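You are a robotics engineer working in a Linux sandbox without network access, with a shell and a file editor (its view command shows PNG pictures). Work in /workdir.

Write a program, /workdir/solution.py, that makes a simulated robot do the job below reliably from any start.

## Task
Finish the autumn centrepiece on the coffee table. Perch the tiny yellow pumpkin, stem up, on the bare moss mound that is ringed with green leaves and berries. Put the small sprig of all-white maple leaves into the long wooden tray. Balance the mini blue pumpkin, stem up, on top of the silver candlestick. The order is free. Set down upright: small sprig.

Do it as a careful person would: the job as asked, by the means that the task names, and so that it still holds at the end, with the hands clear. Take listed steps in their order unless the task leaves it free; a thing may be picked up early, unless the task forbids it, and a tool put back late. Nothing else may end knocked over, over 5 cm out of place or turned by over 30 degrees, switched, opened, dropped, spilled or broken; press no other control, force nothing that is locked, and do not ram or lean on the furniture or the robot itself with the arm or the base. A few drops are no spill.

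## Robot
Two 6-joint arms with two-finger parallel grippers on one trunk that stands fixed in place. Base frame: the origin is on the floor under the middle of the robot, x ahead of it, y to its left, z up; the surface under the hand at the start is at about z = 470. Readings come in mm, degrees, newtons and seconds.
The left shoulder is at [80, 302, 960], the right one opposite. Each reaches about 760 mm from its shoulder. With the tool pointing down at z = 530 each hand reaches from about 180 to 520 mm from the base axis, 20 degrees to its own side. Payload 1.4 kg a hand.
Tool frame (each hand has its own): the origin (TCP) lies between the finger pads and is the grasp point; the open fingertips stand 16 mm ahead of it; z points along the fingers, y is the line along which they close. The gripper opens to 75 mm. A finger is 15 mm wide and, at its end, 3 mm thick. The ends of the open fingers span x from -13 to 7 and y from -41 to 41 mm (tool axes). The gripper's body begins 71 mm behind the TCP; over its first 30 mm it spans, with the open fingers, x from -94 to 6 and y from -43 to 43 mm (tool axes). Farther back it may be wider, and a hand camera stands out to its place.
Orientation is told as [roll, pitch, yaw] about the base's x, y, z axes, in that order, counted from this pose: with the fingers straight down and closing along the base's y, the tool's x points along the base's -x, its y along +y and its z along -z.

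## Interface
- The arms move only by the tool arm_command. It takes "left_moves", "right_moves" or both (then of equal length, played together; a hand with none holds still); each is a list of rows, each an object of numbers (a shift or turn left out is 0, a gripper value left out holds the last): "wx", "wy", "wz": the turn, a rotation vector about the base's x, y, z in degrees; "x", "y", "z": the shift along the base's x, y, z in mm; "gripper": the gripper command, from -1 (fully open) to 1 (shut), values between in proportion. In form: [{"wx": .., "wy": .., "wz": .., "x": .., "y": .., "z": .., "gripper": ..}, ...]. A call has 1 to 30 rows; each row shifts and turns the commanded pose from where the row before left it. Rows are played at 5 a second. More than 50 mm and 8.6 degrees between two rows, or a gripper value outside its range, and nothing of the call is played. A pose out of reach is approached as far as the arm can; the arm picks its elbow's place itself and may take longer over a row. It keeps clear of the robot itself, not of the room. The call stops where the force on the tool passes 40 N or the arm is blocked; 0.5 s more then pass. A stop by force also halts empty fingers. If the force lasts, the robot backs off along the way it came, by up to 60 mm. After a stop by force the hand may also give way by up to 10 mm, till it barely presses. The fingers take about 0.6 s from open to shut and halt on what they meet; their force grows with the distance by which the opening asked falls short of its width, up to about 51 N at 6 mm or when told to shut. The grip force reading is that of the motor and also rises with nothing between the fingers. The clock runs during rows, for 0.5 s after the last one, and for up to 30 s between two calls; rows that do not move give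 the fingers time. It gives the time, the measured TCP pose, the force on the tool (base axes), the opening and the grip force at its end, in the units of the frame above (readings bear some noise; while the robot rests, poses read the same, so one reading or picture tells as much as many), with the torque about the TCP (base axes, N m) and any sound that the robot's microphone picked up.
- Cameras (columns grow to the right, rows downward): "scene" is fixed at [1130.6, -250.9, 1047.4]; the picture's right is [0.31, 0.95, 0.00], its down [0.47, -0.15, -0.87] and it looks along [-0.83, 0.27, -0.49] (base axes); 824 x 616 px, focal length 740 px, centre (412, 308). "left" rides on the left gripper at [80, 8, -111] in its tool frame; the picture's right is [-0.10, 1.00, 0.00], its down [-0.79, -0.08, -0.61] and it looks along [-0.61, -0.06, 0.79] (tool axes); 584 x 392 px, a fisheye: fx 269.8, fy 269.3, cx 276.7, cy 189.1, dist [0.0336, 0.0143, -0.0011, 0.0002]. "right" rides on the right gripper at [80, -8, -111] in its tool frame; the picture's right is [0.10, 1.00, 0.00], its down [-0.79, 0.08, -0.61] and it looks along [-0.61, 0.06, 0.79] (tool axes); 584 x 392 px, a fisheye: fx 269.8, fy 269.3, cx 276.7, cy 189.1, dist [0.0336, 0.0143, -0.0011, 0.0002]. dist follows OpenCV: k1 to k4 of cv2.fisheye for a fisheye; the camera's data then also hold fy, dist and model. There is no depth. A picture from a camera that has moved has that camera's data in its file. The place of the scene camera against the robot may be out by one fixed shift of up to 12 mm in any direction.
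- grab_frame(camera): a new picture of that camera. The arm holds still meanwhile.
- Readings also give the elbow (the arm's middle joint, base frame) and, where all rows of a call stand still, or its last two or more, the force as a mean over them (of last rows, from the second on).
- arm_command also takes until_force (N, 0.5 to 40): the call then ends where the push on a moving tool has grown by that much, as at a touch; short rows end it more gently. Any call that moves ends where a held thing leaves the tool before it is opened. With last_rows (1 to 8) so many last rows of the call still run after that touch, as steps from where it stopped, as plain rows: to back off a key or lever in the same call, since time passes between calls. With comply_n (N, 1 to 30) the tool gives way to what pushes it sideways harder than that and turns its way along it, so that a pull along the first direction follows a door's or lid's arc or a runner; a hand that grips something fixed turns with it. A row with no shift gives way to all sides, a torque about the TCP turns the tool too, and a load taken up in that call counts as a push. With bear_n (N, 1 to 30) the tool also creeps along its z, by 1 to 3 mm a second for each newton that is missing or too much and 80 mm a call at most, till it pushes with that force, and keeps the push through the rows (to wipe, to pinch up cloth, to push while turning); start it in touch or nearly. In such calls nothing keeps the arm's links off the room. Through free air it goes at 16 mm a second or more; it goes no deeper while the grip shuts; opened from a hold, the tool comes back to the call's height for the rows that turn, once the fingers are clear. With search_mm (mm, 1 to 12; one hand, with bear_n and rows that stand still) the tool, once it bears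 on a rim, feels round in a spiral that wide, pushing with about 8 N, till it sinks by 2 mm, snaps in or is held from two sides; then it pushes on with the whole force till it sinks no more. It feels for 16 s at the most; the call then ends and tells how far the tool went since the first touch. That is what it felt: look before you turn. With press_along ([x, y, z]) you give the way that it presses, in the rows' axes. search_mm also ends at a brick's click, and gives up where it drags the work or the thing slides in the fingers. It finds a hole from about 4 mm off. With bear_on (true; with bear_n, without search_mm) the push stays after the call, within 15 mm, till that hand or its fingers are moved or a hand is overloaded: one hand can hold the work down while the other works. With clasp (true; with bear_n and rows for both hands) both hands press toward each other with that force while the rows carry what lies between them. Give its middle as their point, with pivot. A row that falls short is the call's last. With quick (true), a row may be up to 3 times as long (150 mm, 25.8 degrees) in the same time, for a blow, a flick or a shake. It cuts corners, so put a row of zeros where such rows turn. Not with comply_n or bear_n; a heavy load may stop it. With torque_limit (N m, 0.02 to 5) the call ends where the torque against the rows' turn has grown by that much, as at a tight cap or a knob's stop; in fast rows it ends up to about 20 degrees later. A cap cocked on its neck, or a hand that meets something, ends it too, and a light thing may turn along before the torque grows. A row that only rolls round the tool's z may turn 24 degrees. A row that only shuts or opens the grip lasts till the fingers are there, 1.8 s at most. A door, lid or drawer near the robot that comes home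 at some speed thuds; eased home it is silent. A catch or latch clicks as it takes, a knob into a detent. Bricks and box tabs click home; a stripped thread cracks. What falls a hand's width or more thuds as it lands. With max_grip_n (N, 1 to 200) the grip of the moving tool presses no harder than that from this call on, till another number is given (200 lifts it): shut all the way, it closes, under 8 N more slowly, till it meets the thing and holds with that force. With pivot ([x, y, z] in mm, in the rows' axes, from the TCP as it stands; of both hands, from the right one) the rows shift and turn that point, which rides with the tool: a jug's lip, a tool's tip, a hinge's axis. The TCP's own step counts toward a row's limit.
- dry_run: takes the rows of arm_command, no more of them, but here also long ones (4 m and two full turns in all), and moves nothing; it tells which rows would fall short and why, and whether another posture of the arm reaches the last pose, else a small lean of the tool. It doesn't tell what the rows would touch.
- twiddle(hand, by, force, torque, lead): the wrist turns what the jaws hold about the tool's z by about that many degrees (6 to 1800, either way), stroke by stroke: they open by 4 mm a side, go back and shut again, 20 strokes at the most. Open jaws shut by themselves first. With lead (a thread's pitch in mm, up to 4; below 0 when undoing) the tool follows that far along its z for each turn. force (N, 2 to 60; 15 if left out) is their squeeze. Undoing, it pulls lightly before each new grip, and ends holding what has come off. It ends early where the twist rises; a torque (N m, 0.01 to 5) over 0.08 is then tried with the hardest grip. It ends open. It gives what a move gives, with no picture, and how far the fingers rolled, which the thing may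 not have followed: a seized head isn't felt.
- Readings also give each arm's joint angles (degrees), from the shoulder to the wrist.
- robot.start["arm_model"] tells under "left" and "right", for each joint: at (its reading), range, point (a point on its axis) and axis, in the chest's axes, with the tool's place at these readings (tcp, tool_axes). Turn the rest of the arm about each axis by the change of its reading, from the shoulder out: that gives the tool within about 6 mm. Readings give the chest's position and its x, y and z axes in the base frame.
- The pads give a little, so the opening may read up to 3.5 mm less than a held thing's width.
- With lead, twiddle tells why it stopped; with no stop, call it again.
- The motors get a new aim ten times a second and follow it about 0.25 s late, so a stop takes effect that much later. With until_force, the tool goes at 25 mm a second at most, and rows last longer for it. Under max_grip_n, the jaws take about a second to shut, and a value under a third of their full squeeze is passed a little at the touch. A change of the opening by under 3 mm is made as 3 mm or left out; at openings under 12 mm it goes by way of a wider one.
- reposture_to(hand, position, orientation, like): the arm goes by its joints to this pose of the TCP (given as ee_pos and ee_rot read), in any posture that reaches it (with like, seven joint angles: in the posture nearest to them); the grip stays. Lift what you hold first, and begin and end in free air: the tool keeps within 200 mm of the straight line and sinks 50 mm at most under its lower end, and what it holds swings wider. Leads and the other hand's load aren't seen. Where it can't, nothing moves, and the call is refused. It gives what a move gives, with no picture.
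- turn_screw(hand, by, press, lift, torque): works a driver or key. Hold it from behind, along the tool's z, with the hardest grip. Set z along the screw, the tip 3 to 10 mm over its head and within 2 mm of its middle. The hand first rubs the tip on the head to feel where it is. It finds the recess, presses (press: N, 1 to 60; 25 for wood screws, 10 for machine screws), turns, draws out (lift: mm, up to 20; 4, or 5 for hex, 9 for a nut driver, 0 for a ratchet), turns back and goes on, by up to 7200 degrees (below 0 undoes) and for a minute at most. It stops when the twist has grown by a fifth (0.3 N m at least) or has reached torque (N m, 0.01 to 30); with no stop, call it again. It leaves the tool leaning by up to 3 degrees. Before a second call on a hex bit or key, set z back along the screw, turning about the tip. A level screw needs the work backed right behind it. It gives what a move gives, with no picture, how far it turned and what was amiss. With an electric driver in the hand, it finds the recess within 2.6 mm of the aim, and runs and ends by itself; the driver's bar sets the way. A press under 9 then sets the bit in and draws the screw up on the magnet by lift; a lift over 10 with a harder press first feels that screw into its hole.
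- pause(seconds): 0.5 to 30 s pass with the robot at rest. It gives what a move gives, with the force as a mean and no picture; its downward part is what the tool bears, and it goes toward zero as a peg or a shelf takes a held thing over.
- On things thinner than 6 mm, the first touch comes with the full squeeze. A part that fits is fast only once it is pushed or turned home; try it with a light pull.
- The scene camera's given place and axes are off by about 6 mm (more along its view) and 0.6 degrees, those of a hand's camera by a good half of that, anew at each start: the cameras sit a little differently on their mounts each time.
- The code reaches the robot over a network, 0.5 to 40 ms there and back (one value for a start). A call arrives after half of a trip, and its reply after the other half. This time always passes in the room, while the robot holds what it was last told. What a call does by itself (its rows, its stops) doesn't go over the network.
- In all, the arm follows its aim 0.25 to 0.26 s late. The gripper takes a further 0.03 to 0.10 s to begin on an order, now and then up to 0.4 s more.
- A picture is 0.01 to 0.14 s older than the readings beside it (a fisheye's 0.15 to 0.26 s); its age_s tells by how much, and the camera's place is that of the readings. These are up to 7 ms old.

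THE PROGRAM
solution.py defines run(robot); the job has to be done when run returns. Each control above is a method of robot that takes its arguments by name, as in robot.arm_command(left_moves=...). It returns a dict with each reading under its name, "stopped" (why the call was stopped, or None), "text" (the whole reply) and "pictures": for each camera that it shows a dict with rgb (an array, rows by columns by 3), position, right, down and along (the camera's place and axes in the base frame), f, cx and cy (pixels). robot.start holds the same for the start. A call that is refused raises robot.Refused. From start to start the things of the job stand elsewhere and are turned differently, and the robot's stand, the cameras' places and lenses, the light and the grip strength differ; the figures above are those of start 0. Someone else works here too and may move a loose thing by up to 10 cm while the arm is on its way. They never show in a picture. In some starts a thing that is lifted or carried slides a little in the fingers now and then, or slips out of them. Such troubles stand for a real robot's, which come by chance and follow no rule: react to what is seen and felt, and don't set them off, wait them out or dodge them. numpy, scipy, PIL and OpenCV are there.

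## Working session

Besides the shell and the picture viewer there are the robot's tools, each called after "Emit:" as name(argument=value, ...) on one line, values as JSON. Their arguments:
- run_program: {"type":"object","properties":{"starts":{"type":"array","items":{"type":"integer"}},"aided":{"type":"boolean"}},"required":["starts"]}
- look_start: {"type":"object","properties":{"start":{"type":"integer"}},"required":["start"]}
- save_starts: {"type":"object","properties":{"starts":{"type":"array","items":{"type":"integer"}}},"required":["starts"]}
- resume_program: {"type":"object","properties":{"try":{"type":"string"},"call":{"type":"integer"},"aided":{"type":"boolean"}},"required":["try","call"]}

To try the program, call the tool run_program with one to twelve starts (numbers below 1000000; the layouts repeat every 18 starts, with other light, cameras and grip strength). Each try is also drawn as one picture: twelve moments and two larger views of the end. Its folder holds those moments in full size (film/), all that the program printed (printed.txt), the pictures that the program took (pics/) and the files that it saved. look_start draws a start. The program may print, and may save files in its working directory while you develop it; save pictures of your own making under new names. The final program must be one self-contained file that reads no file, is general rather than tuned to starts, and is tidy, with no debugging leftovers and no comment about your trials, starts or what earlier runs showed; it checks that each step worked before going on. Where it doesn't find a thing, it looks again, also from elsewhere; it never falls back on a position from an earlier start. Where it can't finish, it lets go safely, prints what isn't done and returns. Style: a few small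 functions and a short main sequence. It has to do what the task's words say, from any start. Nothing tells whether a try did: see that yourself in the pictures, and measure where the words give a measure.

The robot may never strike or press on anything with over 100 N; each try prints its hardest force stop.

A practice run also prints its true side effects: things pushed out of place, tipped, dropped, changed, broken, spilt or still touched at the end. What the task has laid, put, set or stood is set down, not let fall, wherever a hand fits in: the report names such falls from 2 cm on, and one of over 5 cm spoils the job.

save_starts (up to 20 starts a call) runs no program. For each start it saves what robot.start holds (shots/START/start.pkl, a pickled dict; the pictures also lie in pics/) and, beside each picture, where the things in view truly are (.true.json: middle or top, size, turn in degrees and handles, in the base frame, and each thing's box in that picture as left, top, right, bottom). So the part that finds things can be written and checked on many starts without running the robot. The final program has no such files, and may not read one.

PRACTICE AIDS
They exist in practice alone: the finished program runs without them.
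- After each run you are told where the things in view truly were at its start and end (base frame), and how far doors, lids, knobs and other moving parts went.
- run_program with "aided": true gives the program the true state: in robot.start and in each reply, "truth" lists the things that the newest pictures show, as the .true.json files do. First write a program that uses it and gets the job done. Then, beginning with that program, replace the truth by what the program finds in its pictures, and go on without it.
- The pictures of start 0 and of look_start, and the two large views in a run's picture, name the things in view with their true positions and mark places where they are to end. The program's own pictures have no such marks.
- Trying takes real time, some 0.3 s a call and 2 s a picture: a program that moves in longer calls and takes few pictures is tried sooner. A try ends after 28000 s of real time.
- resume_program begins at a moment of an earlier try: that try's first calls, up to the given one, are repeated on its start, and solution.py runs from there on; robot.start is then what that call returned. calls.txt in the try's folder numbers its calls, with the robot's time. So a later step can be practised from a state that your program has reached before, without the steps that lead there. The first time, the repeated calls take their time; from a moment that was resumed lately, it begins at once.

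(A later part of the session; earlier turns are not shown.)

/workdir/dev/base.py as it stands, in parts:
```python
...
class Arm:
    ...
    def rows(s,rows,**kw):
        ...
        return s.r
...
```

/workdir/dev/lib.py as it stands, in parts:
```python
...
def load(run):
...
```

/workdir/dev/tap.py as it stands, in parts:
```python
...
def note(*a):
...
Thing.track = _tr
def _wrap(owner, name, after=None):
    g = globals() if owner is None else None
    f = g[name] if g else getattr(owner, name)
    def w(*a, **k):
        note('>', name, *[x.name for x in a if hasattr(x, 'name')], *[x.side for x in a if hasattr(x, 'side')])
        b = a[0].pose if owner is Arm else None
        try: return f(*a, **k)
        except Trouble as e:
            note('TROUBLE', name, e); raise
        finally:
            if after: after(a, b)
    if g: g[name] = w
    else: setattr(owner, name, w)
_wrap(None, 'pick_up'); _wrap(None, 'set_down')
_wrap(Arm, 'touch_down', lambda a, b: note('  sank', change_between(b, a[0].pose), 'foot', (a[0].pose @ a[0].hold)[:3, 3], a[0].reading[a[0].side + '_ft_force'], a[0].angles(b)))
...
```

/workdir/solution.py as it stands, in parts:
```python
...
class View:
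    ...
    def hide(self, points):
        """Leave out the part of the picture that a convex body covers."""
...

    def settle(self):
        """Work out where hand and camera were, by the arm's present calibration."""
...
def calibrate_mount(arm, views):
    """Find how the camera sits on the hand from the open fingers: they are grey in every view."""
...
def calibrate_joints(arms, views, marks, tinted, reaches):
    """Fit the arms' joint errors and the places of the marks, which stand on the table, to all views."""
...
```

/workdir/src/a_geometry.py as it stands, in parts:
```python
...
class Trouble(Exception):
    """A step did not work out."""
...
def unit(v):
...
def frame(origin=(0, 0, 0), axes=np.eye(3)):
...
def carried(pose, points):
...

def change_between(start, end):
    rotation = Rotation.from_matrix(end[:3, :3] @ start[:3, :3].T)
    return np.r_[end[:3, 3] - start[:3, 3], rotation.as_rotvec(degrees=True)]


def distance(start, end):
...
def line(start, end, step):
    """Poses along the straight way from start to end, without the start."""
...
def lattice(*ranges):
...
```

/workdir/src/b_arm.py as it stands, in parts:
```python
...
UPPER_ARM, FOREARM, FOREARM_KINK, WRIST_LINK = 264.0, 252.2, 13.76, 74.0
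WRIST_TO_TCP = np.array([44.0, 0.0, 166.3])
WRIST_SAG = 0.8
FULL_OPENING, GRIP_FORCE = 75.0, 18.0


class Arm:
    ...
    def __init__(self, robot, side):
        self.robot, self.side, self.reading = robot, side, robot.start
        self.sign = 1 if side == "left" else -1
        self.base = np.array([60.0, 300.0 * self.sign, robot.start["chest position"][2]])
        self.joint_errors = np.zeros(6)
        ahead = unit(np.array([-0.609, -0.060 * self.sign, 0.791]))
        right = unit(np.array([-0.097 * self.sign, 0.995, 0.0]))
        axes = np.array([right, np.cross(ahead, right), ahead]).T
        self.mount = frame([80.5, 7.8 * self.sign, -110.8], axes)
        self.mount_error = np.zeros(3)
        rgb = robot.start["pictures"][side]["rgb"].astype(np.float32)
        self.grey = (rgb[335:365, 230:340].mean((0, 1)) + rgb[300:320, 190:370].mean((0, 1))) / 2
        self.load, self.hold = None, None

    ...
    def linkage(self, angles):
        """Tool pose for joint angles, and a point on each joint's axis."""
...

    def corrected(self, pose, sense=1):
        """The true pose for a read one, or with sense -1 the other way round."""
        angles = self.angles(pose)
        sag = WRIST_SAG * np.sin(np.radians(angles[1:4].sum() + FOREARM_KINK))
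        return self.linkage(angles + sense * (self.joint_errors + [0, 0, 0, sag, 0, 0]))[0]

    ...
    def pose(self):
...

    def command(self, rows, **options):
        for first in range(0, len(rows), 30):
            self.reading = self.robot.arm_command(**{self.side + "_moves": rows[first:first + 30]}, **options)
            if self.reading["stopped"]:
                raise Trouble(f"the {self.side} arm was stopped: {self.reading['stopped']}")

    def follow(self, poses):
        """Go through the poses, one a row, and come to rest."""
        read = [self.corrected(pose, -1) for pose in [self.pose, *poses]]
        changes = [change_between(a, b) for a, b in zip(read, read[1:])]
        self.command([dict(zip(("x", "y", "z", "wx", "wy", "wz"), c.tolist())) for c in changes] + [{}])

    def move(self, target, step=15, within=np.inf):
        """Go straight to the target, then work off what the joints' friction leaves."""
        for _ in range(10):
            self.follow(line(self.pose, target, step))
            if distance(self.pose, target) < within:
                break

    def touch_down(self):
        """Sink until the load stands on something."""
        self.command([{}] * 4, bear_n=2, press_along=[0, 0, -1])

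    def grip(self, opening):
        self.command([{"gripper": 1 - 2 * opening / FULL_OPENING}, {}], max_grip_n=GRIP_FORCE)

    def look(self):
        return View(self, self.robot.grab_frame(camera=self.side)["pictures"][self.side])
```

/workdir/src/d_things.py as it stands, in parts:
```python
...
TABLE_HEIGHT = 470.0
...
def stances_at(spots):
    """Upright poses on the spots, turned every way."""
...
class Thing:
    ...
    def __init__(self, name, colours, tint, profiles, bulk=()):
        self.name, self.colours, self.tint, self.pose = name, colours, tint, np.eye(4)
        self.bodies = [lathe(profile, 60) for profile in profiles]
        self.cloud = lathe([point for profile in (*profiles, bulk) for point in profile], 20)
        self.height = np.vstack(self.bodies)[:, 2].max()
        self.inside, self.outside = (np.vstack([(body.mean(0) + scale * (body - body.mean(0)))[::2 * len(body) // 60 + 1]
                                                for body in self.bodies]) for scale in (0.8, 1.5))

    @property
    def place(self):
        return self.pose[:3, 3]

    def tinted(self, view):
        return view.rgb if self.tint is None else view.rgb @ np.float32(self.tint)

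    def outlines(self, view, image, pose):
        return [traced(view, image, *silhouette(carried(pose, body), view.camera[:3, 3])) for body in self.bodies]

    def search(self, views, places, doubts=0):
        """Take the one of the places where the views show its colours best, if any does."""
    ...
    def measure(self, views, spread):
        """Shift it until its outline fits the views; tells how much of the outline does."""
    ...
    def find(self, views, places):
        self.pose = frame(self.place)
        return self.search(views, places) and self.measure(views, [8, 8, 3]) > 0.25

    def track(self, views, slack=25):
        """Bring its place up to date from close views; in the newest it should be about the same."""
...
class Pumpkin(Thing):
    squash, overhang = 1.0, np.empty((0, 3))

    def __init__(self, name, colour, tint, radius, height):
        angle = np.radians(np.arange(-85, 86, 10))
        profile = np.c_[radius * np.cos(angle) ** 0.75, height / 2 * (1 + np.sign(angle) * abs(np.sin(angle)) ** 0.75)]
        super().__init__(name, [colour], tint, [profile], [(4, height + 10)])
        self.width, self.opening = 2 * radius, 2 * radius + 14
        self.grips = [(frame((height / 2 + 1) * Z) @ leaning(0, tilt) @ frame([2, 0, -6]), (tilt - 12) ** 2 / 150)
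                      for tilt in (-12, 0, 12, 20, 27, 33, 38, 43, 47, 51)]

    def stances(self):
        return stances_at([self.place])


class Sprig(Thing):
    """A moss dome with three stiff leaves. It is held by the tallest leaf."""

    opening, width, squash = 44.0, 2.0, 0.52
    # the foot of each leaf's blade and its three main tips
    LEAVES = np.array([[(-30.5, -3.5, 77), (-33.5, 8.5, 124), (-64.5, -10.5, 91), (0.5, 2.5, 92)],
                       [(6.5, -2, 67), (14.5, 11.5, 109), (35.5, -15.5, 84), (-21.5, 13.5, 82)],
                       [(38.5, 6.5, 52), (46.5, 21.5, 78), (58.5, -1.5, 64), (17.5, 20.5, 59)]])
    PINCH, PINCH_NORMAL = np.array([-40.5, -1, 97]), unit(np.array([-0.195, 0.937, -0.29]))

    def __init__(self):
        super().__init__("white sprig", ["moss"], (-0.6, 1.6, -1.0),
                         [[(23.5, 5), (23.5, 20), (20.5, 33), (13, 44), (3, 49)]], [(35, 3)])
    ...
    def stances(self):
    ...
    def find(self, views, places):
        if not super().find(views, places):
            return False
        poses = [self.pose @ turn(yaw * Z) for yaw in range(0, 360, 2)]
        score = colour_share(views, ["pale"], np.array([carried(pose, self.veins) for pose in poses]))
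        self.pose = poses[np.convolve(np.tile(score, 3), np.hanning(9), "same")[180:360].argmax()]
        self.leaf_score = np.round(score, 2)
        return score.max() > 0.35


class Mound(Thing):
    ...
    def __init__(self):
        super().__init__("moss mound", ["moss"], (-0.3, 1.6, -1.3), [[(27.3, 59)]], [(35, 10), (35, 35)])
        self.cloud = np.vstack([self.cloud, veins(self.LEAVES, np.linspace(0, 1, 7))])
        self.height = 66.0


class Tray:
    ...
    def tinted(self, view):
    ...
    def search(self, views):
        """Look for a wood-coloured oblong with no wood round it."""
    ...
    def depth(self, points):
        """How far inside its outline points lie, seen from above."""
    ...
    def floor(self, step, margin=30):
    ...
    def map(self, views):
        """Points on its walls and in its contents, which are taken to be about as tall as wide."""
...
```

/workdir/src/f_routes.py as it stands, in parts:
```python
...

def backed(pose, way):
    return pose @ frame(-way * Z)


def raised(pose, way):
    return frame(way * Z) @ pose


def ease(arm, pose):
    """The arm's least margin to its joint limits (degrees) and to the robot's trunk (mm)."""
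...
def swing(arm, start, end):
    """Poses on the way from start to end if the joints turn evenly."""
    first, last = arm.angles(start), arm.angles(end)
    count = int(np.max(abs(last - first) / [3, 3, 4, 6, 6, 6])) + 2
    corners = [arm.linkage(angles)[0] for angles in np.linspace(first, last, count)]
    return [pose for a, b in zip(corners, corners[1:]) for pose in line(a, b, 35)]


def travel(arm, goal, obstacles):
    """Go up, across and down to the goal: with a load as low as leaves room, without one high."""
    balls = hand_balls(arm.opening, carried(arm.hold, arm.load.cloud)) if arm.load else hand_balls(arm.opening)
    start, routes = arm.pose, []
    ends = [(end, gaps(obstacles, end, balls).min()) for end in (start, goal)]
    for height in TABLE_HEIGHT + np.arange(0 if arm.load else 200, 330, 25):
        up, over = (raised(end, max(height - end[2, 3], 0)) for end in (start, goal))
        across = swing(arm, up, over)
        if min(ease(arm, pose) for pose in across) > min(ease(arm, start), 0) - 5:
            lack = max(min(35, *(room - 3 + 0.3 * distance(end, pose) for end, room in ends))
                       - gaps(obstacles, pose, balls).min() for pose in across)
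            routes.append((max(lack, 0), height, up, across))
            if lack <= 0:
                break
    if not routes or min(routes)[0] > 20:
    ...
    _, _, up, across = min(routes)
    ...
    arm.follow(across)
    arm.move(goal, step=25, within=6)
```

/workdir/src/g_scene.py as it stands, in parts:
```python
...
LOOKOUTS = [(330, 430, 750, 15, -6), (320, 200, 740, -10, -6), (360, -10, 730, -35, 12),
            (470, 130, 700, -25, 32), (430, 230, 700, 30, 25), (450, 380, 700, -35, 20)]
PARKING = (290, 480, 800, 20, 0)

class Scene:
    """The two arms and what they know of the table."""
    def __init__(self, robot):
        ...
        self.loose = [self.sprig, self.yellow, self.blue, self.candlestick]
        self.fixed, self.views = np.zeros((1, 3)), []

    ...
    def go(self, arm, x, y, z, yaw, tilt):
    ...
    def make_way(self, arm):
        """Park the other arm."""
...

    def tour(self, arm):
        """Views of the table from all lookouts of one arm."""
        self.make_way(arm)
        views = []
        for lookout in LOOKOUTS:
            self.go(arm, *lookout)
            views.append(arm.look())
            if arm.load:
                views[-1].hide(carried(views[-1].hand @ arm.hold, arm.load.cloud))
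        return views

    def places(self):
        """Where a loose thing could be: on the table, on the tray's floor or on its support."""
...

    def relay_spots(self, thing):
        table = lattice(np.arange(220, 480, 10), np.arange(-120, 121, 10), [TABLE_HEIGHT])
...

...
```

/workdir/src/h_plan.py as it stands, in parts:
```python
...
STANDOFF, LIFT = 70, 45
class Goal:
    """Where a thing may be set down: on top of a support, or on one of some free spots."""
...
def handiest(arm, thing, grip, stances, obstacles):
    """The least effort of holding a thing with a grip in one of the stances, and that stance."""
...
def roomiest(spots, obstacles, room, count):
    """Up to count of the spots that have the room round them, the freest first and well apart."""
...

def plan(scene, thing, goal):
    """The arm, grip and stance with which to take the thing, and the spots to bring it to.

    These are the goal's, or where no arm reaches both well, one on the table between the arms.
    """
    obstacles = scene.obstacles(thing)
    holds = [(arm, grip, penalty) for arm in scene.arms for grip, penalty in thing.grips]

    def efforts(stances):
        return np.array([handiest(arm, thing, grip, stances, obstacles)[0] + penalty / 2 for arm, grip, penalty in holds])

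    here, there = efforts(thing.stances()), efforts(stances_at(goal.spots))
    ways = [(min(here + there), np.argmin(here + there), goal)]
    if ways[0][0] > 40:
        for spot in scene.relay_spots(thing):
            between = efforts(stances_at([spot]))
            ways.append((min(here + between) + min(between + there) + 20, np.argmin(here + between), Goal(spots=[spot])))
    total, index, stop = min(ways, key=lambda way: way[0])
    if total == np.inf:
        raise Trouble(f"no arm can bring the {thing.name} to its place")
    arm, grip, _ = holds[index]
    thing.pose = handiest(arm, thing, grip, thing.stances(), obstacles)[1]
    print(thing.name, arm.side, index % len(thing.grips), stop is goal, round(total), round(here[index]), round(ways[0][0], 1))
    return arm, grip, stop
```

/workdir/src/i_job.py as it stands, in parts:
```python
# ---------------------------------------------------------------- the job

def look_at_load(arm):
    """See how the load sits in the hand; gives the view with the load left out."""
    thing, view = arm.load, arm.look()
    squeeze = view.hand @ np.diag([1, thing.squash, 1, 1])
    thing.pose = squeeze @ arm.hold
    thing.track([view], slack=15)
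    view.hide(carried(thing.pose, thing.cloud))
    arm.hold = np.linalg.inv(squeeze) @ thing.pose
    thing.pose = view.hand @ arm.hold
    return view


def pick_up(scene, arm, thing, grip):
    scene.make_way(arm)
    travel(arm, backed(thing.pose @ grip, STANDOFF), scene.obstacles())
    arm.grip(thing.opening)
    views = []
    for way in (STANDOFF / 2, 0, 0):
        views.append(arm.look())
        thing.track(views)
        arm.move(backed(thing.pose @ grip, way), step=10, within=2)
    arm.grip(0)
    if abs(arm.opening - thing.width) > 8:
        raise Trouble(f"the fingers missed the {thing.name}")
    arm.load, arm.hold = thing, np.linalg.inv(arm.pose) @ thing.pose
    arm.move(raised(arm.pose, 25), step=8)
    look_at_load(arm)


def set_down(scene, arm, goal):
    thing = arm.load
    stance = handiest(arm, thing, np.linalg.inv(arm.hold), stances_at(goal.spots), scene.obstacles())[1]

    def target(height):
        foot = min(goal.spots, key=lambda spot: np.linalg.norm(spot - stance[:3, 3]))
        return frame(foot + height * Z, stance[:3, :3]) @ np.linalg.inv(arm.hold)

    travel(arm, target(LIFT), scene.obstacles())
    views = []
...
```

```bash
cd /workdir; cp -r src /tmp/src_v11; python - <<'E'
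import re
def sub(f,a,b):
    s=open(f).read(); assert s.count(a)==1,(f,a,s.count(a)); open(f,'w').write(s.replace(a,b))
f='src/b_arm.py'
sub(f,"WRIST_SAG = 0.8\n","WRIST_SAG = 0.8\nJOINT_PLAY = np.array([0.25, 0.75, 0.25, 0.25, 0.3, 0.3])\n")
sub(f,"        self.joint_errors = np.zeros(6)\n","        self.joint_errors, self.lead = np.zeros(6), np.zeros(6)\n")
s=open(f).read()
a=s.index("    def corrected(");b=s.index("    @property\n    def pose")
s=s[:a]+'''    def errors(self, angles):
        """By how much the true joint angles exceed the read ones."""
        return self.joint_errors + [0, 0, 0, WRIST_SAG * np.sin(np.radians(angles[1:4].sum() + FOREARM_KINK)), 0, 0]

    def corrected(self, pose):
        """The true pose for a read one."""
        angles = self.angles(pose)
        return self.linkage(angles + self.errors(angles))[0]

'''+s[b:]
a=s.index("    def command(");b=s.index("    def grip(")
s=s[:a]+'''    def command(self, rows, **options):
        for first in range(0, len(rows), 30):
            try:
                self.reading = self.robot.arm_command(**{self.side + "_moves": rows[first:first + 30]}, **options)
            except self.robot.Refused as refusal:
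                raise Trouble(f"a move of the {self.side} arm was refused: {refusal}")
            if self.load and self.opening < self.load.width / 2:
                thing, self.load = self.load, None
                raise Trouble(f"the {thing.name} slipped out of the fingers")
            if self.reading["stopped"]:
                raise Trouble(f"the {self.side} arm was stopped: {self.reading['stopped']}")

    def follow(self, poses):
        """Go through the poses and come to rest. Each joint's aim leads it by the play that friction gives it."""
        path = [self.angles(pose) for pose in [self.pose, *poses]]
        leads = [self.lead]
        for before, after in zip(path, path[1:]):
            leads.append(np.clip(leads[-1] + 4 * (after - before), -JOINT_PLAY, JOINT_PLAY))
        aims = [self.linkage(angles - self.errors(angles) + lead)[0] for angles, lead in zip(path, leads)]
        aims = aims[:1] + [pose for a, b in zip(aims, aims[1:]) for pose in line(a, b, 40)]
        self.command([dict(zip(("x", "y", "z", "wx", "wy", "wz"), change_between(a, b).tolist()))
                      for a, b in zip(aims, aims[1:])] + [{}])
        self.lead = np.clip(path[-1] + leads[-1] - self.angles(self.pose), -JOINT_PLAY, JOINT_PLAY)

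    def move(self, target, step=15, within=np.inf):
        """Go straight to the target, again if the tool comes to rest too far from it."""
        for _ in range(4):
            self.follow(line(self.pose, target, step))
            if distance(self.pose, target) < within:
                break

    def touch_down(self):
        """Sink until the load stands on something."""
        self.move(raised(self.pose, -4), step=3)
        self.command([{}] * 7, bear_n=2, press_along=[0, 0, -1])

'''+s[b:]
open(f,'w').write(s)

f='src/f_routes.py'
sub(f,'''def backed(pose, way):
    return pose @ frame(-way * Z)


def raised(pose, way):
    return frame(way * Z) @ pose


''','')
sub('src/a_geometry.py','def change_between(','''def backed(pose, way):
    return pose @ frame(-way * Z)


def raised(pose, way):
    return frame(way * Z) @ pose


def change_between(''')
sub(f,'''    corners = [arm.linkage(angles)[0] for angles in np.linspace(first, last, count)]
    return [pose for a, b in zip(corners, corners[1:]) for pose in line(a, b, 35)]
''','''    return [arm.linkage(angles)[0] for angles in np.linspace(first, last, count)[1:]]
''')
sub(f,"np.max(abs(last - first) / [3, 3, 4, 6, 6, 6])","np.max(abs(last - first) / [3, 3, 4, 5, 5, 5])")
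sub(f,"    for height in TABLE_HEIGHT + np.arange(0 if arm.load else 200, 330, 25):\n","    for height in TABLE_HEIGHT + (np.r_[0:330:25] if arm.load else np.r_[200:330:25, 175:0:-25]):\n")
sub(f,"    arm.move(goal, step=25, within=6)","    arm.move(goal, step=20, within=8)")

f='src/d_things.py'
sub(f,'[[(27.3, 59)]]','[[(27.3, 65)]]')
sub(f,"    squash, overhang = 1.0, np.empty((0, 3))\n","    overhang = np.empty((0, 3))\n")
sub(f,"    opening, width, squash = 44.0, 2.0, 0.52\n","    opening, width = 44.0, 2.0\n")
sub(f,'''        self.pose = frame(self.place)
        return self.search(views, places) and self.measure(views, [8, 8, 3]) > 0.25
''','''        """Look for it on all the places; where it was before counts a little more."""
        before, self.pose = self.pose, frame(self.place)
        doubts = np.minimum(np.linalg.norm(places - self.place, axis=1) / 1500, 0.1) * self.place.any()
        self.found = self.search(views, places, doubts) and self.measure(views, [8, 8, 2]) > 0.25
        if not self.found:
            self.pose = before
        return self.found
''')
sub(f,"        self.name, self.colours, self.tint, self.pose = name, colours, tint, np.eye(4)\n","        self.name, self.colours, self.tint = name, colours, tint\n        self.pose, self.found = np.eye(4), False\n")
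sub(f,"        return score.max() > 0.35\n","        self.found = score.max() > 0.35\n        return self.found\n")

f='src/g_scene.py'
s=open(f).read()
a=s.index("    def tour(");b=s.index("    def places(")
s=s[:a]+'''    def tour(self, arm):
        """Views of the table from all lookouts of one arm; each round takes them from a little elsewhere."""
        self.make_way(arm)
        views = []
        for lookout in LOOKOUTS:
            self.go(arm, *np.add(lookout, LOOKOUT_CHANGES[self.rounds % len(LOOKOUT_CHANGES)]))
            views.append(arm.look())
            if arm.load:
                views[-1].hide(carried(views[-1].hand @ arm.hold, arm.load.cloud))
        return views

'''+s[b:]
a=s.index("    def relay_spots(")
s=s[:a]+'''    def table_spots(self, thing):
        """Free spots on the table that both arms reach."""
        table = lattice(np.arange(220, 480, 10), np.arange(-120, 121, 10), [TABLE_HEIGHT])
        return roomiest(table[self.tray.depth(table) < 0], self.obstacles(thing), 60, 5)

    def tray_spots(self, thing):
        return roomiest(self.tray.floor(5), self.obstacles(thing), 42, 6)

    def look_round(self, things):
        """Look at the table with both hands and find the things anew."""
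        views = [view for arm in self.arms[::-1] for view in self.tour(arm)]
        self.rounds += 1
        self.understand(views, things)

    def understand(self, views, things):
        if not self.mound.found:
            self.calibrate(views)
            self.map_tray(views)
        for thing in things:
            if thing not in [arm.load for arm in self.arms]:
                thing.find(views, self.places())

    def calibrate(self, views):
        for arm in self.arms:
            calibrate_mount(arm, [view for view in views if view.arm is arm])
        for view in views:
            view.settle()
        if not self.tray.search(views):
            raise Trouble("the tray was not found")
        calibrate_joints(self.arms, views, [self.tray], lambda _, view: cv2.GaussianBlur(
            1 - view.colours["table"] - view.colours["sheen"], (0, 0), 3), (30, 24, 16, 10, 8))
        marks = [thing for thing in self.loose[1:] if thing.find(views, self.places())]
        calibrate_joints(self.arms, views, [self.tray, *marks], lambda mark, view: mark.tinted(view), (7, 5, 3))

    def map_tray(self, views):
        self.mound.find(views, self.tray.floor(6))
        outward = unit((self.mound.place - self.tray.pose[:3, 3]) * [1, 1, 0])
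        self.mound.pose = frame(self.mound.place, np.array([np.cross(outward, Z), outward, Z]).T)
        contents = self.tray.map(views)
        round_mound = contents - self.mound.place
        self.fixed = contents[(np.hypot(*round_mound.T[:2]) > 95) | (round_mound[:, 2] < 45)]


'''
s=s.replace("PARKING = (","LOOKOUT_CHANGES = [(0, 0, 0, 0, 0), (20, -40, 0, 15, 0), (10, 40, 0, -15, 5)]\nPARKING = (")
s=s.replace("self.fixed, self.views = np.zeros((1, 3)), []","self.fixed, self.rounds = np.zeros((1, 3)), 0")
open(f,'w').write(s)

f='src/h_plan.py'
s=open(f).read()
a=s.index("def plan(")
s=s[:a]+'''def plan(scene, thing, goal):
    """The arm and grip with which to take the thing, and where to bring it.

    That is the goal, or where no arm reaches both well, a spot on the table between the arms.
    """
    obstacles = scene.obstacles(thing)
    held = [(arm, np.linalg.inv(arm.hold), 0) for arm in scene.arms if arm.load is thing]
    holds = held + [(arm, grip, penalty) for arm in scene.arms for grip, penalty in thing.grips]

    def efforts(stances):
        return np.array([handiest(arm, thing, grip, stances, obstacles)[0] + penalty / 2 for arm, grip, penalty in holds])

    here = np.r_[0, np.full(len(holds) - 1, np.inf)] if held else efforts(thing.stances())
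    there = efforts(stances_at(goal.spots))
    ways = [(min(here + there), np.argmin(here + there), goal)]
    if ways[0][0] > 40:
        for spot in scene.table_spots(thing):
            between = efforts(stances_at([spot]))
            ways.append((min(here + between) + min(between + there) + 20, np.argmin(here + between), Goal(spots=[spot])))
    total, index, stop = min(ways, key=lambda way: way[0])
    if total == np.inf:
        raise Trouble(f"no arm can bring the {thing.name} to its place")
    arm, grip, _ = holds[index]
    if not held:
        thing.pose = handiest(arm, thing, grip, thing.stances(), obstacles)[1]
    plan.info = (thing.name, arm.side, index % len(thing.grips), stop is goal, round(total), round(here[index]), round(ways[0][0], 1))
    return arm, grip, stop


'''
open(f,'w').write(s)

open('src/i_job.py','w').write('''# ---------------------------------------------------------------- the job

ATTEMPTS = 8


def look_at_load(arm):
    """See how a pumpkin sits in the hand now; gives the view with the load left out."""
    thing, view = arm.load, arm.look()
    thing.pose = view.hand @ arm.hold
    if isinstance(thing, Pumpkin):
        thing.track([view])
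    arm.hold = np.linalg.inv(view.hand) @ thing.pose
    view.hide(carried(thing.pose, thing.cloud))
    return view


def pick_up(scene, arm, thing, grip):
    scene.make_way(arm)
    travel(arm, backed(thing.pose @ grip, STANDOFF), scene.obstacles())
    arm.grip(thing.opening)
    views = []
    for way in (STANDOFF / 2, 0, 0):
        views.append(arm.look())
        thing.track(views)
        arm.move(backed(thing.pose @ grip, way), step=10, within=3)
    arm.grip(0)
    if not 0.7 < arm.opening / thing.width < 1.2 + 4 / thing.width:
        raise Trouble(f"the fingers missed the {thing.name}")
    arm.load, arm.hold = thing, np.linalg.inv(arm.pose) @ thing.pose
    arm.move(raised(arm.pose, 25), step=8)
    look_at_load(arm)


def set_down(scene, arm, goal):
    thing = arm.load
    stance = handiest(arm, thing, np.linalg.inv(arm.hold), stances_at(goal.spots), scene.obstacles())[1]

    def target(height):
        foot = min(goal.spots, key=lambda spot: np.linalg.norm(spot - stance[:3, 3]))
        return frame(foot + height * Z, stance[:3, :3]) @ np.linalg.inv(arm.hold)

    scene.make_way(arm)
    travel(arm, target(LIFT), scene.obstacles())
    views = []
    for height in (28, 15, 7):
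        views.append(look_at_load(arm))
        if goal.support:
            goal.support.track(views)
        arm.move(target(height), step=6, within=2.5)
    arm.touch_down()
    thing.pose, arm.load = arm.pose @ arm.hold, None
    arm.grip(arm.opening + 7)
    if goal.support is not scene.mound:
        arm.grip(thing.opening)
    arm.move(backed(arm.pose, STANDOFF), step=8)
    thing.track([arm.look()])


def bring(scene, thing, support):
    """Take the thing onto its support, or without one into the tray."""
    for needed in (thing, support or thing):
        if not needed.found:
            raise Trouble(f"the {needed.name} was not found")
    goal = Goal(support, scene.tray_spots(thing))
    for _ in range(3):
        arm, grip, stop = plan(scene, thing, goal)
        if not arm.load:
            pick_up(scene, arm, thing, grip)
        set_down(scene, arm, stop)
        if stop is goal:
            return
    raise Trouble(f"the {thing.name} did not get to its place")


def back_off(arm):
    """Open an empty hand and lift it clear of everything."""
    if not arm.load and arm.opening < 30:
        arm.grip(40)
    rises = [rise for rise in range(0, int(TABLE_HEIGHT + 270 - arm.pose[2, 3]), 10) if ease(arm, raised(arm.pose, rise)) > -5]
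    if rises:
        arm.move(raised(arm.pose, max(rises)))


def attempt(step, *arguments):
    """Tells whether the step worked."""
    try:
        step(*arguments)
    except Trouble as trouble:
        print(f"Trouble: {trouble}.")
        return False
    return True


def run(robot):
    scene = Scene(robot)
    jobs = [(scene.sprig, None), (scene.yellow, scene.mound), (scene.blue, scene.candlestick)]
    for _ in range(ATTEMPTS):
        if attempt(scene.look_round, [thing for job in jobs for thing in job if thing in scene.loose]):
            while jobs and attempt(bring, scene, *jobs[0]):
                jobs.pop(0)
        if not jobs:
            break
        for arm in scene.arms:
            attempt(back_off, arm)
        if not any(arm.load for arm in scene.arms):
            jobs.append(jobs.pop(0))
    for arm in scene.arms:
        if arm.load:
            attempt(set_down, scene, arm, Goal(spots=scene.table_spots(arm.load)))
        attempt(scene.go, arm, *PARKING)
    for thing, support in jobs:
        print(f"Not done: the {thing.name} is not {f'on the {support.name}' if support else 'in the tray'}.")
''')
f='dev/tap.py'
sub(f,"_wrap(None, 'pick_up'); _wrap(None, 'set_down')","_wrap(None, 'pick_up'); _wrap(None, 'set_down'); _wrap(None, 'back_off'); _wrap(None, 'plan', lambda a, b: note('  ', getattr(_plan, 'info', ''), getattr(plan, 'info', '')))")
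sub(f,"def _wrap(","_plan = plan\ndef _wrap(")
E
cat > dev/mk.sh <<'E'
#!/bin/bash
cd /workdir; cat src/*.py "$@" > solution.py; python -c "import ast;ast.parse(open('solution.py').read())"
E
dev/mk.sh dev/tap.py; grep -n "width" runs/011_start1/printed.txt | head -3; python -m pyflakes solution.py 2>&1 | head
```

```text
python3.13: No module named pyflakes
```

Emit:
run_program(starts=[1,2,4,5,6,7,8,9], aided=true)

```text
start 1: the program ran to its end; ended at 201 s after 135 calls; force stops 0; side effects: none; picture: runs/012_start1/film.png
truly, at the start (base frame, mm): tiny yellow pumpkin middle [307.0, 287.0, 494.0], turned -11.0 degrees; moss mound with leaves and berries middle [579.0, 272.0, 538.0], turned -90.0 degrees; white leaf pick middle [388.0, 111.0, 530.0], turned -97.0 degrees; centre tray top [581.0, -12.0, 478.0], turned -90.0 degrees; mini pumpkin middle [411.0, -27.0, 500.0], turned 39.0 degrees; candlestick middle [347.0, -208.0, 540.0], turned 23.0 degrees; large acorn middle [500.0, 242.0, 491.0], turned 53.0 degrees; pine cone middle [512.0, 188.0, 502.0], turned -90.0 degrees; small mint pumpkin middle [579.0, -145.0, 567.0], turned -90.0 degrees; pine cone middle [511.0, 301.0, 502.0], turned 160.0 degrees; pearl pumpkin middle [569.0, -22.0, 548.0], turned -90.0 degrees; pine cone middle [501.0, -56.0, 497.0], turned -40.0 degrees; pine cone middle [512.0, -97.0, 502.0], turned 10.0 degrees; pine cone middle [502.0, 17.0, 499.0], turned -90.0 degrees; pine cone middle [515.0, 58.0, 502.0], turned -40.0 degrees; pine cone middle [515.0, -197.0, 502.0], turned 60.0 degrees
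truly, at the end (base frame, mm): tiny yellow pumpkin middle [583.0, 267.0, 568.0], turned -11.0 degrees; moss mound with leaves and berries middle [579.0, 272.0, 538.0], turned -90.0 degrees; white leaf pick middle [574.0, 122.0, 538.0], turned -17.0 degrees; centre tray top [581.0, -12.0, 478.0], turned -90.0 degrees; mini pumpkin middle [349.0, -207.0, 640.0], turned 19.0 degrees; candlestick middle [347.0, -208.0, 540.0], turned 24.0 degrees; pine cone middle [520.0, -317.0, 502.0], turned 110.0 degrees; pine cone middle [511.0, 301.0, 502.0], turned 160.0 degrees; large acorn middle [504.0, -259.0, 491.0], turned 127.0 degrees; large acorn middle [500.0, 242.0, 491.0], turned 53.0 degrees

start 2: the program ran to its end; ended at 189 s after 129 calls; force stops 0; side effects: none; picture: runs/012_start2/film.png
truly, at the start (base frame, mm): tiny yellow pumpkin middle [456.0, 236.0, 494.0], turned -114.0 degrees; moss mound with leaves and berries middle [579.0, 108.0, 538.0], turned -90.0 degrees; white leaf pick middle [358.0, -64.0, 530.0], turned -35.0 degrees; centre tray top [581.0, -176.0, 478.0], turned -90.0 degrees; mini pumpkin middle [422.0, -177.0, 500.0], turned -101.0 degrees; candlestick middle [332.0, -339.0, 540.0], turned 20.0 degrees; small mint pumpkin middle [579.0, -309.0, 567.0], turned -90.0 degrees; pine cone middle [512.0, -262.0, 502.0], turned 10.0 degrees; pine cone middle [515.0, -361.0, 502.0], turned 60.0 degrees; pearl pumpkin middle [569.0, -187.0, 548.0], turned -90.0 degrees; pine cone middle [501.0, -220.0, 497.0], turned -40.0 degrees; low moss mound with white leaves middle [589.0, -307.0, 541.0], turned -90.0 degrees; large acorn middle [504.0, -423.0, 491.0], turned 127.0 degrees; large acorn middle [500.0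, 78.0, 491.0], turned 53.0 degrees; pine cone middle [502.0, -147.0, 499.0], turned -90.0 degrees; pine cone middle [512.0, 24.0, 502.0], turned -90.0 degrees
truly, at the end (base frame, mm): tiny yellow pumpkin middle [588.0, 101.0, 568.0], turned -134.0 degrees; moss mound with leaves and berries middle [579.0, 108.0, 538.0], turned -90.0 degrees; white leaf pick middle [569.0, -46.0, 538.0], turned -17.0 degrees; centre tray top [581.0, -176.0, 478.0], turned -90.0 degrees; mini pumpkin middle [333.0, -339.0, 640.0], turned -141.0 degrees; candlestick middle [332.0, -339.0, 540.0], turned 20.0 degrees; large acorn middle [504.0, -423.0, 491.0], turned 127.0 degrees; pine cone middle [520.0, -481.0, 502.0], turned 110.0 degrees; pine cone middle [515.0, -361.0, 502.0], turned 60.0 degrees; small mint pumpkin middle [579.0, -309.0, 567.0], turned -90.0 degrees; pine cone middle [512.0, -262.0, 502.0], turned 10.0 degrees; low moss mound with white leaves middle [589.0, -307.0, 541.0], turned -90.0 degrees; pine cone middle [501.0, -220.0, 497.0], turned -40.0 degrees

start 4: the program ran to its end; ended at 216 s after 138 calls; force stops 0; side effects: none; picture: runs/012_start4/film.png
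truly, at the start (base frame, mm): tiny yellow pumpkin middle [396.0, 319.0, 494.0], turned 39.0 degrees; moss mound with leaves and berries middle [615.0, 219.0, 538.0], turned -90.0 degrees; white leaf pick middle [421.0, 130.0, 530.0], turned 140.0 degrees; mini pumpkin middle [384.0, -27.0, 500.0], turned -66.0 degrees; candlestick middle [409.0, -269.0, 540.0], turned -23.0 degrees; pine cone middle [547.0, 248.0, 502.0], turned 160.0 degrees; pine cone middle [537.0, -109.0, 497.0], turned -40.0 degrees; small mint pumpkin middle [615.0, -198.0, 567.0], turned -90.0 degrees; pine cone middle [548.0, -151.0, 502.0], turned 10.0 degrees; pine cone middle [538.0, -36.0, 499.0], turned -90.0 degrees; pearl pumpkin middle [605.0, -76.0, 548.0], turned -90.0 degrees; large acorn middle [536.0, 189.0, 491.0], turned 53.0 degrees; pine cone middle [551.0, 5.0, 502.0], turned -40.0 degrees; pine cone middle [551.0, -250.0, 502.0], turned 60.0 degrees; pine cone middle [548.0, 135.0, 502.0], turned -90.0 degrees; low moss mound with white leaves middle [625.0, -196.0, 541.0], turned -90.0 degrees
truly, at the end (base frame, mm): tiny yellow pumpkin middle [621.0, 210.0, 568.0], turned 19.0 degrees; moss mound with leaves and berries middle [615.0, 219.0, 538.0], turned -90.0 degrees; white leaf pick middle [609.0, -315.0, 538.0], turned 113.0 degrees; centre tray top [617.0, -65.0, 478.0], turned -90.0 degrees; mini pumpkin middle [410.0, -269.0, 640.0], turned -106.0 degrees; candlestick middle [409.0, -269.0, 540.0], turned -23.0 degrees; pine cone middle [556.0, -370.0, 502.0], turned 110.0 degrees; large acorn middle [540.0, -312.0, 491.0], turned 127.0 degrees

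start 5: the program ran to its end; ended at 747 s after 546 calls; force stops 0; side effects: none; picture: runs/012_start5/film.png
truly, at the start (base frame, mm): tiny yellow pumpkin middle [356.0, -103.0, 494.0], turned 88.0 degrees; moss mound with leaves and berries middle [529.0, 32.0, 538.0], turned -90.0 degrees; white leaf pick middle [252.0, -124.0, 530.0], turned 0.0 degrees; mini pumpkin middle [294.0, -264.0, 500.0], turned -86.0 degrees; candlestick middle [302.0, -459.0, 540.0], turned -40.0 degrees; large acorn middle [450.0, 2.0, 491.0], turned 53.0 degrees; pine cone middle [462.0, -52.0, 502.0], turned -90.0 degrees; pine cone middle [461.0, 61.0, 502.0], turned 160.0 degrees; small mint pumpkin middle [529.0, -385.0, 567.0], turned -90.0 degrees; pine cone middle [451.0, -296.0, 497.0], turned -40.0 degrees; pine cone middle [462.0, -337.0, 502.0], turned 10.0 degrees; pine cone middle [452.0, -223.0, 499.0], turned -90.0 degrees; pearl pumpkin middle [519.0, -262.0, 548.0], turned -90.0 degrees; pine cone middle [465.0, -437.0, 502.0], turned 60.0 degrees; pine cone middle [465.0, -182.0, 502.0], turned -40.0 degrees; large acorn middle [454.0, -499.0, 491.0], turned 127.0 degrees
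truly, at the end (base frame, mm): tiny yellow pumpkin middle [531.0, 26.0, 568.0], turned 67.0 degrees; moss mound with leaves and berries middle [529.0, 32.0, 538.0], turned -90.0 degrees; white leaf pick middle [285.0, -168.0, 530.0], turned -14.0 degrees; centre tray top [531.0, -252.0, 478.0], turned -90.0 degrees; mini pumpkin middle [300.0, -462.0, 640.0], turned -146.0 degrees; candlestick middle [302.0, -459.0, 540.0], turned -40.0 degrees; large acorn middle [454.0, -499.0, 491.0], turned 127.0 degrees; pine cone middle [465.0, -437.0, 502.0], turned 60.0 degrees; small mint pumpkin middle [529.0, -385.0, 567.0], turned -90.0 degrees; pine cone middle [470.0, -557.0, 502.0], turned 110.0 degrees; pine cone middle [462.0, -337.0, 502.0], turned 10.0 degrees; pine cone middle [451.0, -296.0, 497.0], turned -40.0 degrees; low moss mound with white leaves middle [539.0, -383.0, 541.0], turned -90.0 degrees; pearl pumpkin middle [519.0, -262.0, 548.0], turned -90.0 degrees; pine cone middle [452.0, -223.0, 499.0], turned -90.0 degrees; pine cone middle [598.0, -561.0, 502.0], turned -50.0 degrees
Trouble: there is no free way for the right arm.
Trouble: the white sprig is not where it should be.
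Trouble: the fingers missed the white sprig.
Trouble: the fingers missed the white sprig.
Trouble: the fingers missed the white sprig.
Trouble: the fingers missed the white sprig.
Trouble: the fingers missed the white sprig.
Trouble: the fingers missed the white sprig.
Not done: the white sprig is not in the tray.

start 6: the program ran to its end; ended at 377 s after 258 calls; force stops 0; side effects: none; picture: runs/012_start6/film.png
truly, at the start (base frame, mm): tiny yellow pumpkin middle [366.0, 237.0, 494.0], turned -132.0 degrees; moss mound with leaves and berries middle [634.0, 169.0, 538.0], turned -90.0 degrees; white leaf pick middle [337.0, 71.0, 530.0], turned 116.0 degrees; centre tray top [636.0, -115.0, 478.0], turned -90.0 degrees; mini pumpkin middle [456.0, -82.0, 500.0], turned -38.0 degrees; candlestick middle [333.0, -184.0, 540.0], turned 118.0 degrees; pine cone middle [556.0, -159.0, 497.0], turned -40.0 degrees; pine cone middle [567.0, -201.0, 502.0], turned 10.0 degrees; pine cone middle [557.0, -86.0, 499.0], turned -90.0 degrees; small mint pumpkin middle [634.0, -248.0, 567.0], turned -90.0 degrees; pearl pumpkin middle [624.0, -126.0, 548.0], turned -90.0 degrees; pine cone middle [570.0, -45.0, 502.0], turned -40.0 degrees; pine cone middle [570.0, -300.0, 502.0], turned 60.0 degrees; large acorn middle [559.0, -362.0, 491.0], turned 127.0 degrees; low moss mound with white leaves middle [644.0, -246.0, 541.0], turned -90.0 degrees; large acorn middle [555.0, 139.0, 491.0], turned 53.0 degrees
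truly, at the end (base frame, mm): tiny yellow pumpkin middle [642.0, 158.0, 568.0], turned -118.0 degrees; moss mound with leaves and berries middle [635.0, 166.0, 538.0], turned -94.0 degrees; white leaf pick middle [619.0, -362.0, 538.0], turned 5.0 degrees; centre tray top [636.0, -115.0, 478.0], turned -90.0 degrees; mini pumpkin middle [338.0, -182.0, 640.0], turned -37.0 degrees; candlestick middle [333.0, -184.0, 540.0], turned 118.0 degrees; pine cone middle [575.0, -420.0, 502.0], turned 110.0 degrees; large acorn middle [552.0, -358.0, 491.0], turned 33.0 degrees; pine cone middle [570.0, -300.0, 502.0], turned 60.0 degrees
Trouble: the white sprig is not where it should be.
Trouble: the white sprig is not where it should be.

start 7: the program ran to its end; ended at 212 s after 136 calls; force stops 0; side effects: none; picture: runs/012_start7/film.png
truly, at the start (base frame, mm): tiny yellow pumpkin middle [429.0, 336.0, 494.0], turned -94.0 degrees; moss mound with leaves and berries middle [629.0, 308.0, 538.0], turned -90.0 degrees; white leaf pick middle [338.0, 189.0, 530.0], turned 86.0 degrees; mini pumpkin middle [362.0, 38.0, 500.0], turned -19.0 degrees; candlestick middle [433.0, -166.0, 540.0], turned -115.0 degrees; large acorn middle [550.0, 278.0, 491.0], turned 53.0 degrees; pine cone middle [562.0, 224.0, 502.0], turned -90.0 degrees; pine cone middle [561.0, 337.0, 502.0], turned 160.0 degrees; small mint pumpkin middle [629.0, -109.0, 567.0], turned -90.0 degrees; pine cone middle [562.0, -61.0, 502.0], turned 10.0 degrees; pine cone middle [551.0, -20.0, 497.0], turned -40.0 degrees; pine cone middle [565.0, 94.0, 502.0], turned -40.0 degrees; pine cone middle [565.0, -161.0, 502.0], turned 60.0 degrees; pearl pumpkin middle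 [619.0, 14.0, 548.0], turned -90.0 degrees; pine cone middle [552.0, 53.0, 499.0], turned -90.0 degrees; large acorn middle [554.0, -223.0, 491.0], turned 127.0 degrees
truly, at the end (base frame, mm): tiny yellow pumpkin middle [637.0, 301.0, 568.0], turned -131.0 degrees; moss mound with leaves and berries middle [630.0, 308.0, 538.0], turned -90.0 degrees; white leaf pick middle [614.0, -228.0, 538.0], turned 22.0 degrees; centre tray top [631.0, 24.0, 478.0], turned -90.0 degrees; mini pumpkin middle [437.0, -164.0, 640.0], turned -49.0 degrees; candlestick middle [433.0, -166.0, 540.0], turned -115.0 degrees; pine cone middle [561.0, 337.0, 502.0], turned 160.0 degrees; large acorn middle [550.0, 278.0, 491.0], turned 53.0 degrees

start 8: the program ran to its end; ended at 213 s after 137 calls; force stops 0; side effects: none; picture: runs/012_start8/film.png
truly, at the start (base frame, mm): tiny yellow pumpkin middle [365.0, 165.0, 494.0], turned -44.0 degrees; moss mound with leaves and berries middle [529.0, 29.0, 538.0], turned -90.0 degrees; white leaf pick middle [346.0, -132.0, 530.0], turned -106.0 degrees; centre tray top [531.0, -255.0, 478.0], turned -90.0 degrees; mini pumpkin middle [369.0, -263.0, 500.0], turned 58.0 degrees; candlestick middle [247.0, -286.0, 540.0], turned -164.0 degrees; small mint pumpkin middle [529.0, -388.0, 567.0], turned -90.0 degrees; pine cone middle [461.0, 58.0, 502.0], turned 160.0 degrees; pine cone middle [462.0, -341.0, 502.0], turned 10.0 degrees; pearl pumpkin middle [519.0, -266.0, 548.0], turned -90.0 degrees; large acorn middle [450.0, -1.0, 491.0], turned 53.0 degrees; pine cone middle [465.0, -440.0, 502.0], turned 60.0 degrees; pine cone middle [451.0, -299.0, 497.0], turned -40.0 degrees; low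 moss mound with white leaves middle [539.0, -386.0, 541.0], turned -90.0 degrees; pine cone middle [462.0, -55.0, 502.0], turned -90.0 degrees; large acorn middle [454.0, -502.0, 491.0], turned 127.0 degrees
truly, at the end (base frame, mm): tiny yellow pumpkin middle [537.0, 20.0, 568.0], turned -54.0 degrees; moss mound with leaves and berries middle [529.0, 28.0, 538.0], turned -90.0 degrees; white leaf pick middle [497.0, -129.0, 538.0], turned 149.0 degrees; centre tray top [531.0, -255.0, 478.0], turned -90.0 degrees; mini pumpkin middle [247.0, -289.0, 640.0], turned 148.0 degrees; candlestick middle [247.0, -286.0, 540.0], turned -164.0 degrees; large acorn middle [454.0, -502.0, 491.0], turned 127.0 degrees; pine cone middle [465.0, -440.0, 502.0], turned 60.0 degrees; small mint pumpkin middle [529.0, -388.0, 567.0], turned -90.0 degrees; pine cone middle [470.0, -560.0, 502.0], turned 110.0 degrees; pine cone middle [462.0, -341.0, 502.0], turned 10.0 degrees; pine cone middle [451.0, -299.0, 497.0], turned -40.0 degrees; low moss mound with white leaves middle [539.0, -386.0, 541.0], turned -90.0 degrees; pearl pumpkin middle [521.0, -267.0, 548.0], turned -89.0 degrees; pine cone middle [452.0, -226.0, 499.0], turned -90.0 degrees; pine cone middle [598.0, -565.0, 502.0], turned -50.0 degrees

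start 9: the program ran to its end; ended at 219 s after 141 calls; force stops 0; side effects: none; picture: runs/012_start9/film.png
truly, at the start (base frame, mm): tiny yellow pumpkin middle [383.0, 289.0, 494.0], turned 144.0 degrees; moss mound with leaves and berries middle [679.0, 218.0, 538.0], turned -90.0 degrees; white leaf pick middle [416.0, 172.0, 530.0], turned 92.0 degrees; mini pumpkin middle [408.0, 32.0, 500.0], turned 140.0 degrees; candlestick middle [388.0, -247.0, 540.0], turned -126.0 degrees; pine cone middle [611.0, 247.0, 502.0], turned 160.0 degrees; large acorn middle [600.0, 188.0, 491.0], turned 53.0 degrees; pine cone middle [601.0, -110.0, 497.0], turned -40.0 degrees
truly, at the end (base frame, mm): tiny yellow pumpkin middle [682.0, 212.0, 568.0], turned 173.0 degrees; moss mound with leaves and berries middle [679.0, 217.0, 538.0], turned -91.0 degrees; white leaf pick middle [670.0, -370.0, 538.0], turned -1.0 degrees; centre tray top [681.0, -66.0, 478.0], turned -90.0 degrees; mini pumpkin middle [398.0, -246.0, 640.0], turned 109.0 degrees; candlestick middle [388.0, -247.0, 540.0], turned -126.0 degrees
```

```bash
cd /workdir; grep -v "^[0-9]* *\(candle\|yellow\|blue\|moss\)" runs/012_start5/notes.txt | grep -v "track \(yellow\|blue\|moss\|candle\)" | cut -c1-190 | head -48
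```

```text
40 > understand
40    white sprig [ 248.7 -124.5  472.8] 0.67 0.70
40   tray [ 521.4 -246.3  469.4] [array([ 1. ,  2.5, -2.5,  4.2, -0.3, -2.3]), array([ 0.8, -1. ,  1.7, -1.3, -0.6, -0.2])]
40 > plan white sprig
40     ('white sprig', 'right', np.int64(2), True, 13, 11, np.float64(13.3))
40 > pick_up white sprig right
42 TROUBLE pick_up there is no free way for the right arm
42 > back_off left
42 > back_off right
80 > understand
80    white sprig [ 247.3 -123.1  475.4] 0.58 0.86
80   tray [ 521.4 -246.3  469.4] [array([ 1. ,  2.5, -2.5,  4.2, -0.3, -2.3]), array([ 0.8, -1. ,  1.7, -1.3, -0.6, -0.2])]
80 > plan yellow pumpkin
80     ('yellow pumpkin', 'left', np.int64(3), True, 19, 8, np.float64(18.7))
80 > pick_up yellow pumpkin left
95 > set_down left
109 > touch_down left
111   sank [  2.   -1.2 -11.4  -0.2  -0.5   0. ] foot [515.3  29.8 535. ] [-5.5, 4.1, 4.6] [-30.6  88.6  38.4  19.1  -0.   -0.8]
114 > plan blue pumpkin
114     ('blue pumpkin', 'right', np.int64(2), True, 0, 0, np.float64(0.4))
114 > pick_up blue pumpkin right
129 > set_down right
138 > touch_down right
140   sank [ 0.1 -0.1 -0.2 -0.   0.  -0. ] foot [ 297.  -458.3  612.2] [-2.4, 0.5, 8.8] [-34.2  49.7 118.1 -13.1  -3.   15.2]
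144 > plan white sprig
144     ('white sprig', 'right', np.int64(2), True, 12, 10, np.float64(11.9))
144 > pick_up white sprig right
149   track white sprig [ 247.3 -123.1  475.4] moved [0. 0. 0.] sc 0.14 m 0.00 err [-43.4  46.9   5.4] tilt 0 w 43.8
149 TROUBLE pick_up the white sprig is not where it should be
149 > back_off left
149 > back_off right
202 > understand
202    white sprig [ 281.5 -169.8  471.6] 0.56 0.72
202   tray [ 521.4 -246.3  469.4] [array([ 1. ,  2.5, -2.5,  4.2, -0.3, -2.3]), array([ 0.8, -1. ,  1.7, -1.3, -0.6, -0.2])]
202 > plan white sprig
202     ('white sprig', 'right', np.int64(2), True, 7, 5, np.float64(6.9))
202 > pick_up white sprig right
211   track white sprig [ 279.2 -170.5  473.2] moved [-2.3 -0.7  1.6] sc 0.36 m 0.84 err [-11.5  -0.6   3.2] tilt 0 w 43.8
216   track white sprig [ 278.5 -170.3  476. ] moved [-0.7  0.2  2.9] sc 0.40 m 0.82 err [-12.2  -0.3   6. ] tilt 0 w 43.8
221   track white sprig [ 278.1 -170.2  477.2] moved [-0.3  0.1  1.2] sc 0.37 m 0.80 err [-12.6  -0.2   7.2] tilt 0 w 43.8
226 TROUBLE pick_up the fingers missed the white sprig
226 > back_off left
226 > back_off right
265 > understand
265    white sprig [ 280.3 -168.7  471.3] 0.63 0.74
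265   tray [ 521.4 -246.3  469.4] [array([ 1. ,  2.5, -2.5,  4.2, -0.3, -2.3]), array([ 0.8, -1. ,  1.7, -1.3, -0.6, -0.2])]
265 > plan white sprig
265     ('white sprig', 'right', np.int64(2), True, 7, 5, np.float64(6.7))
```

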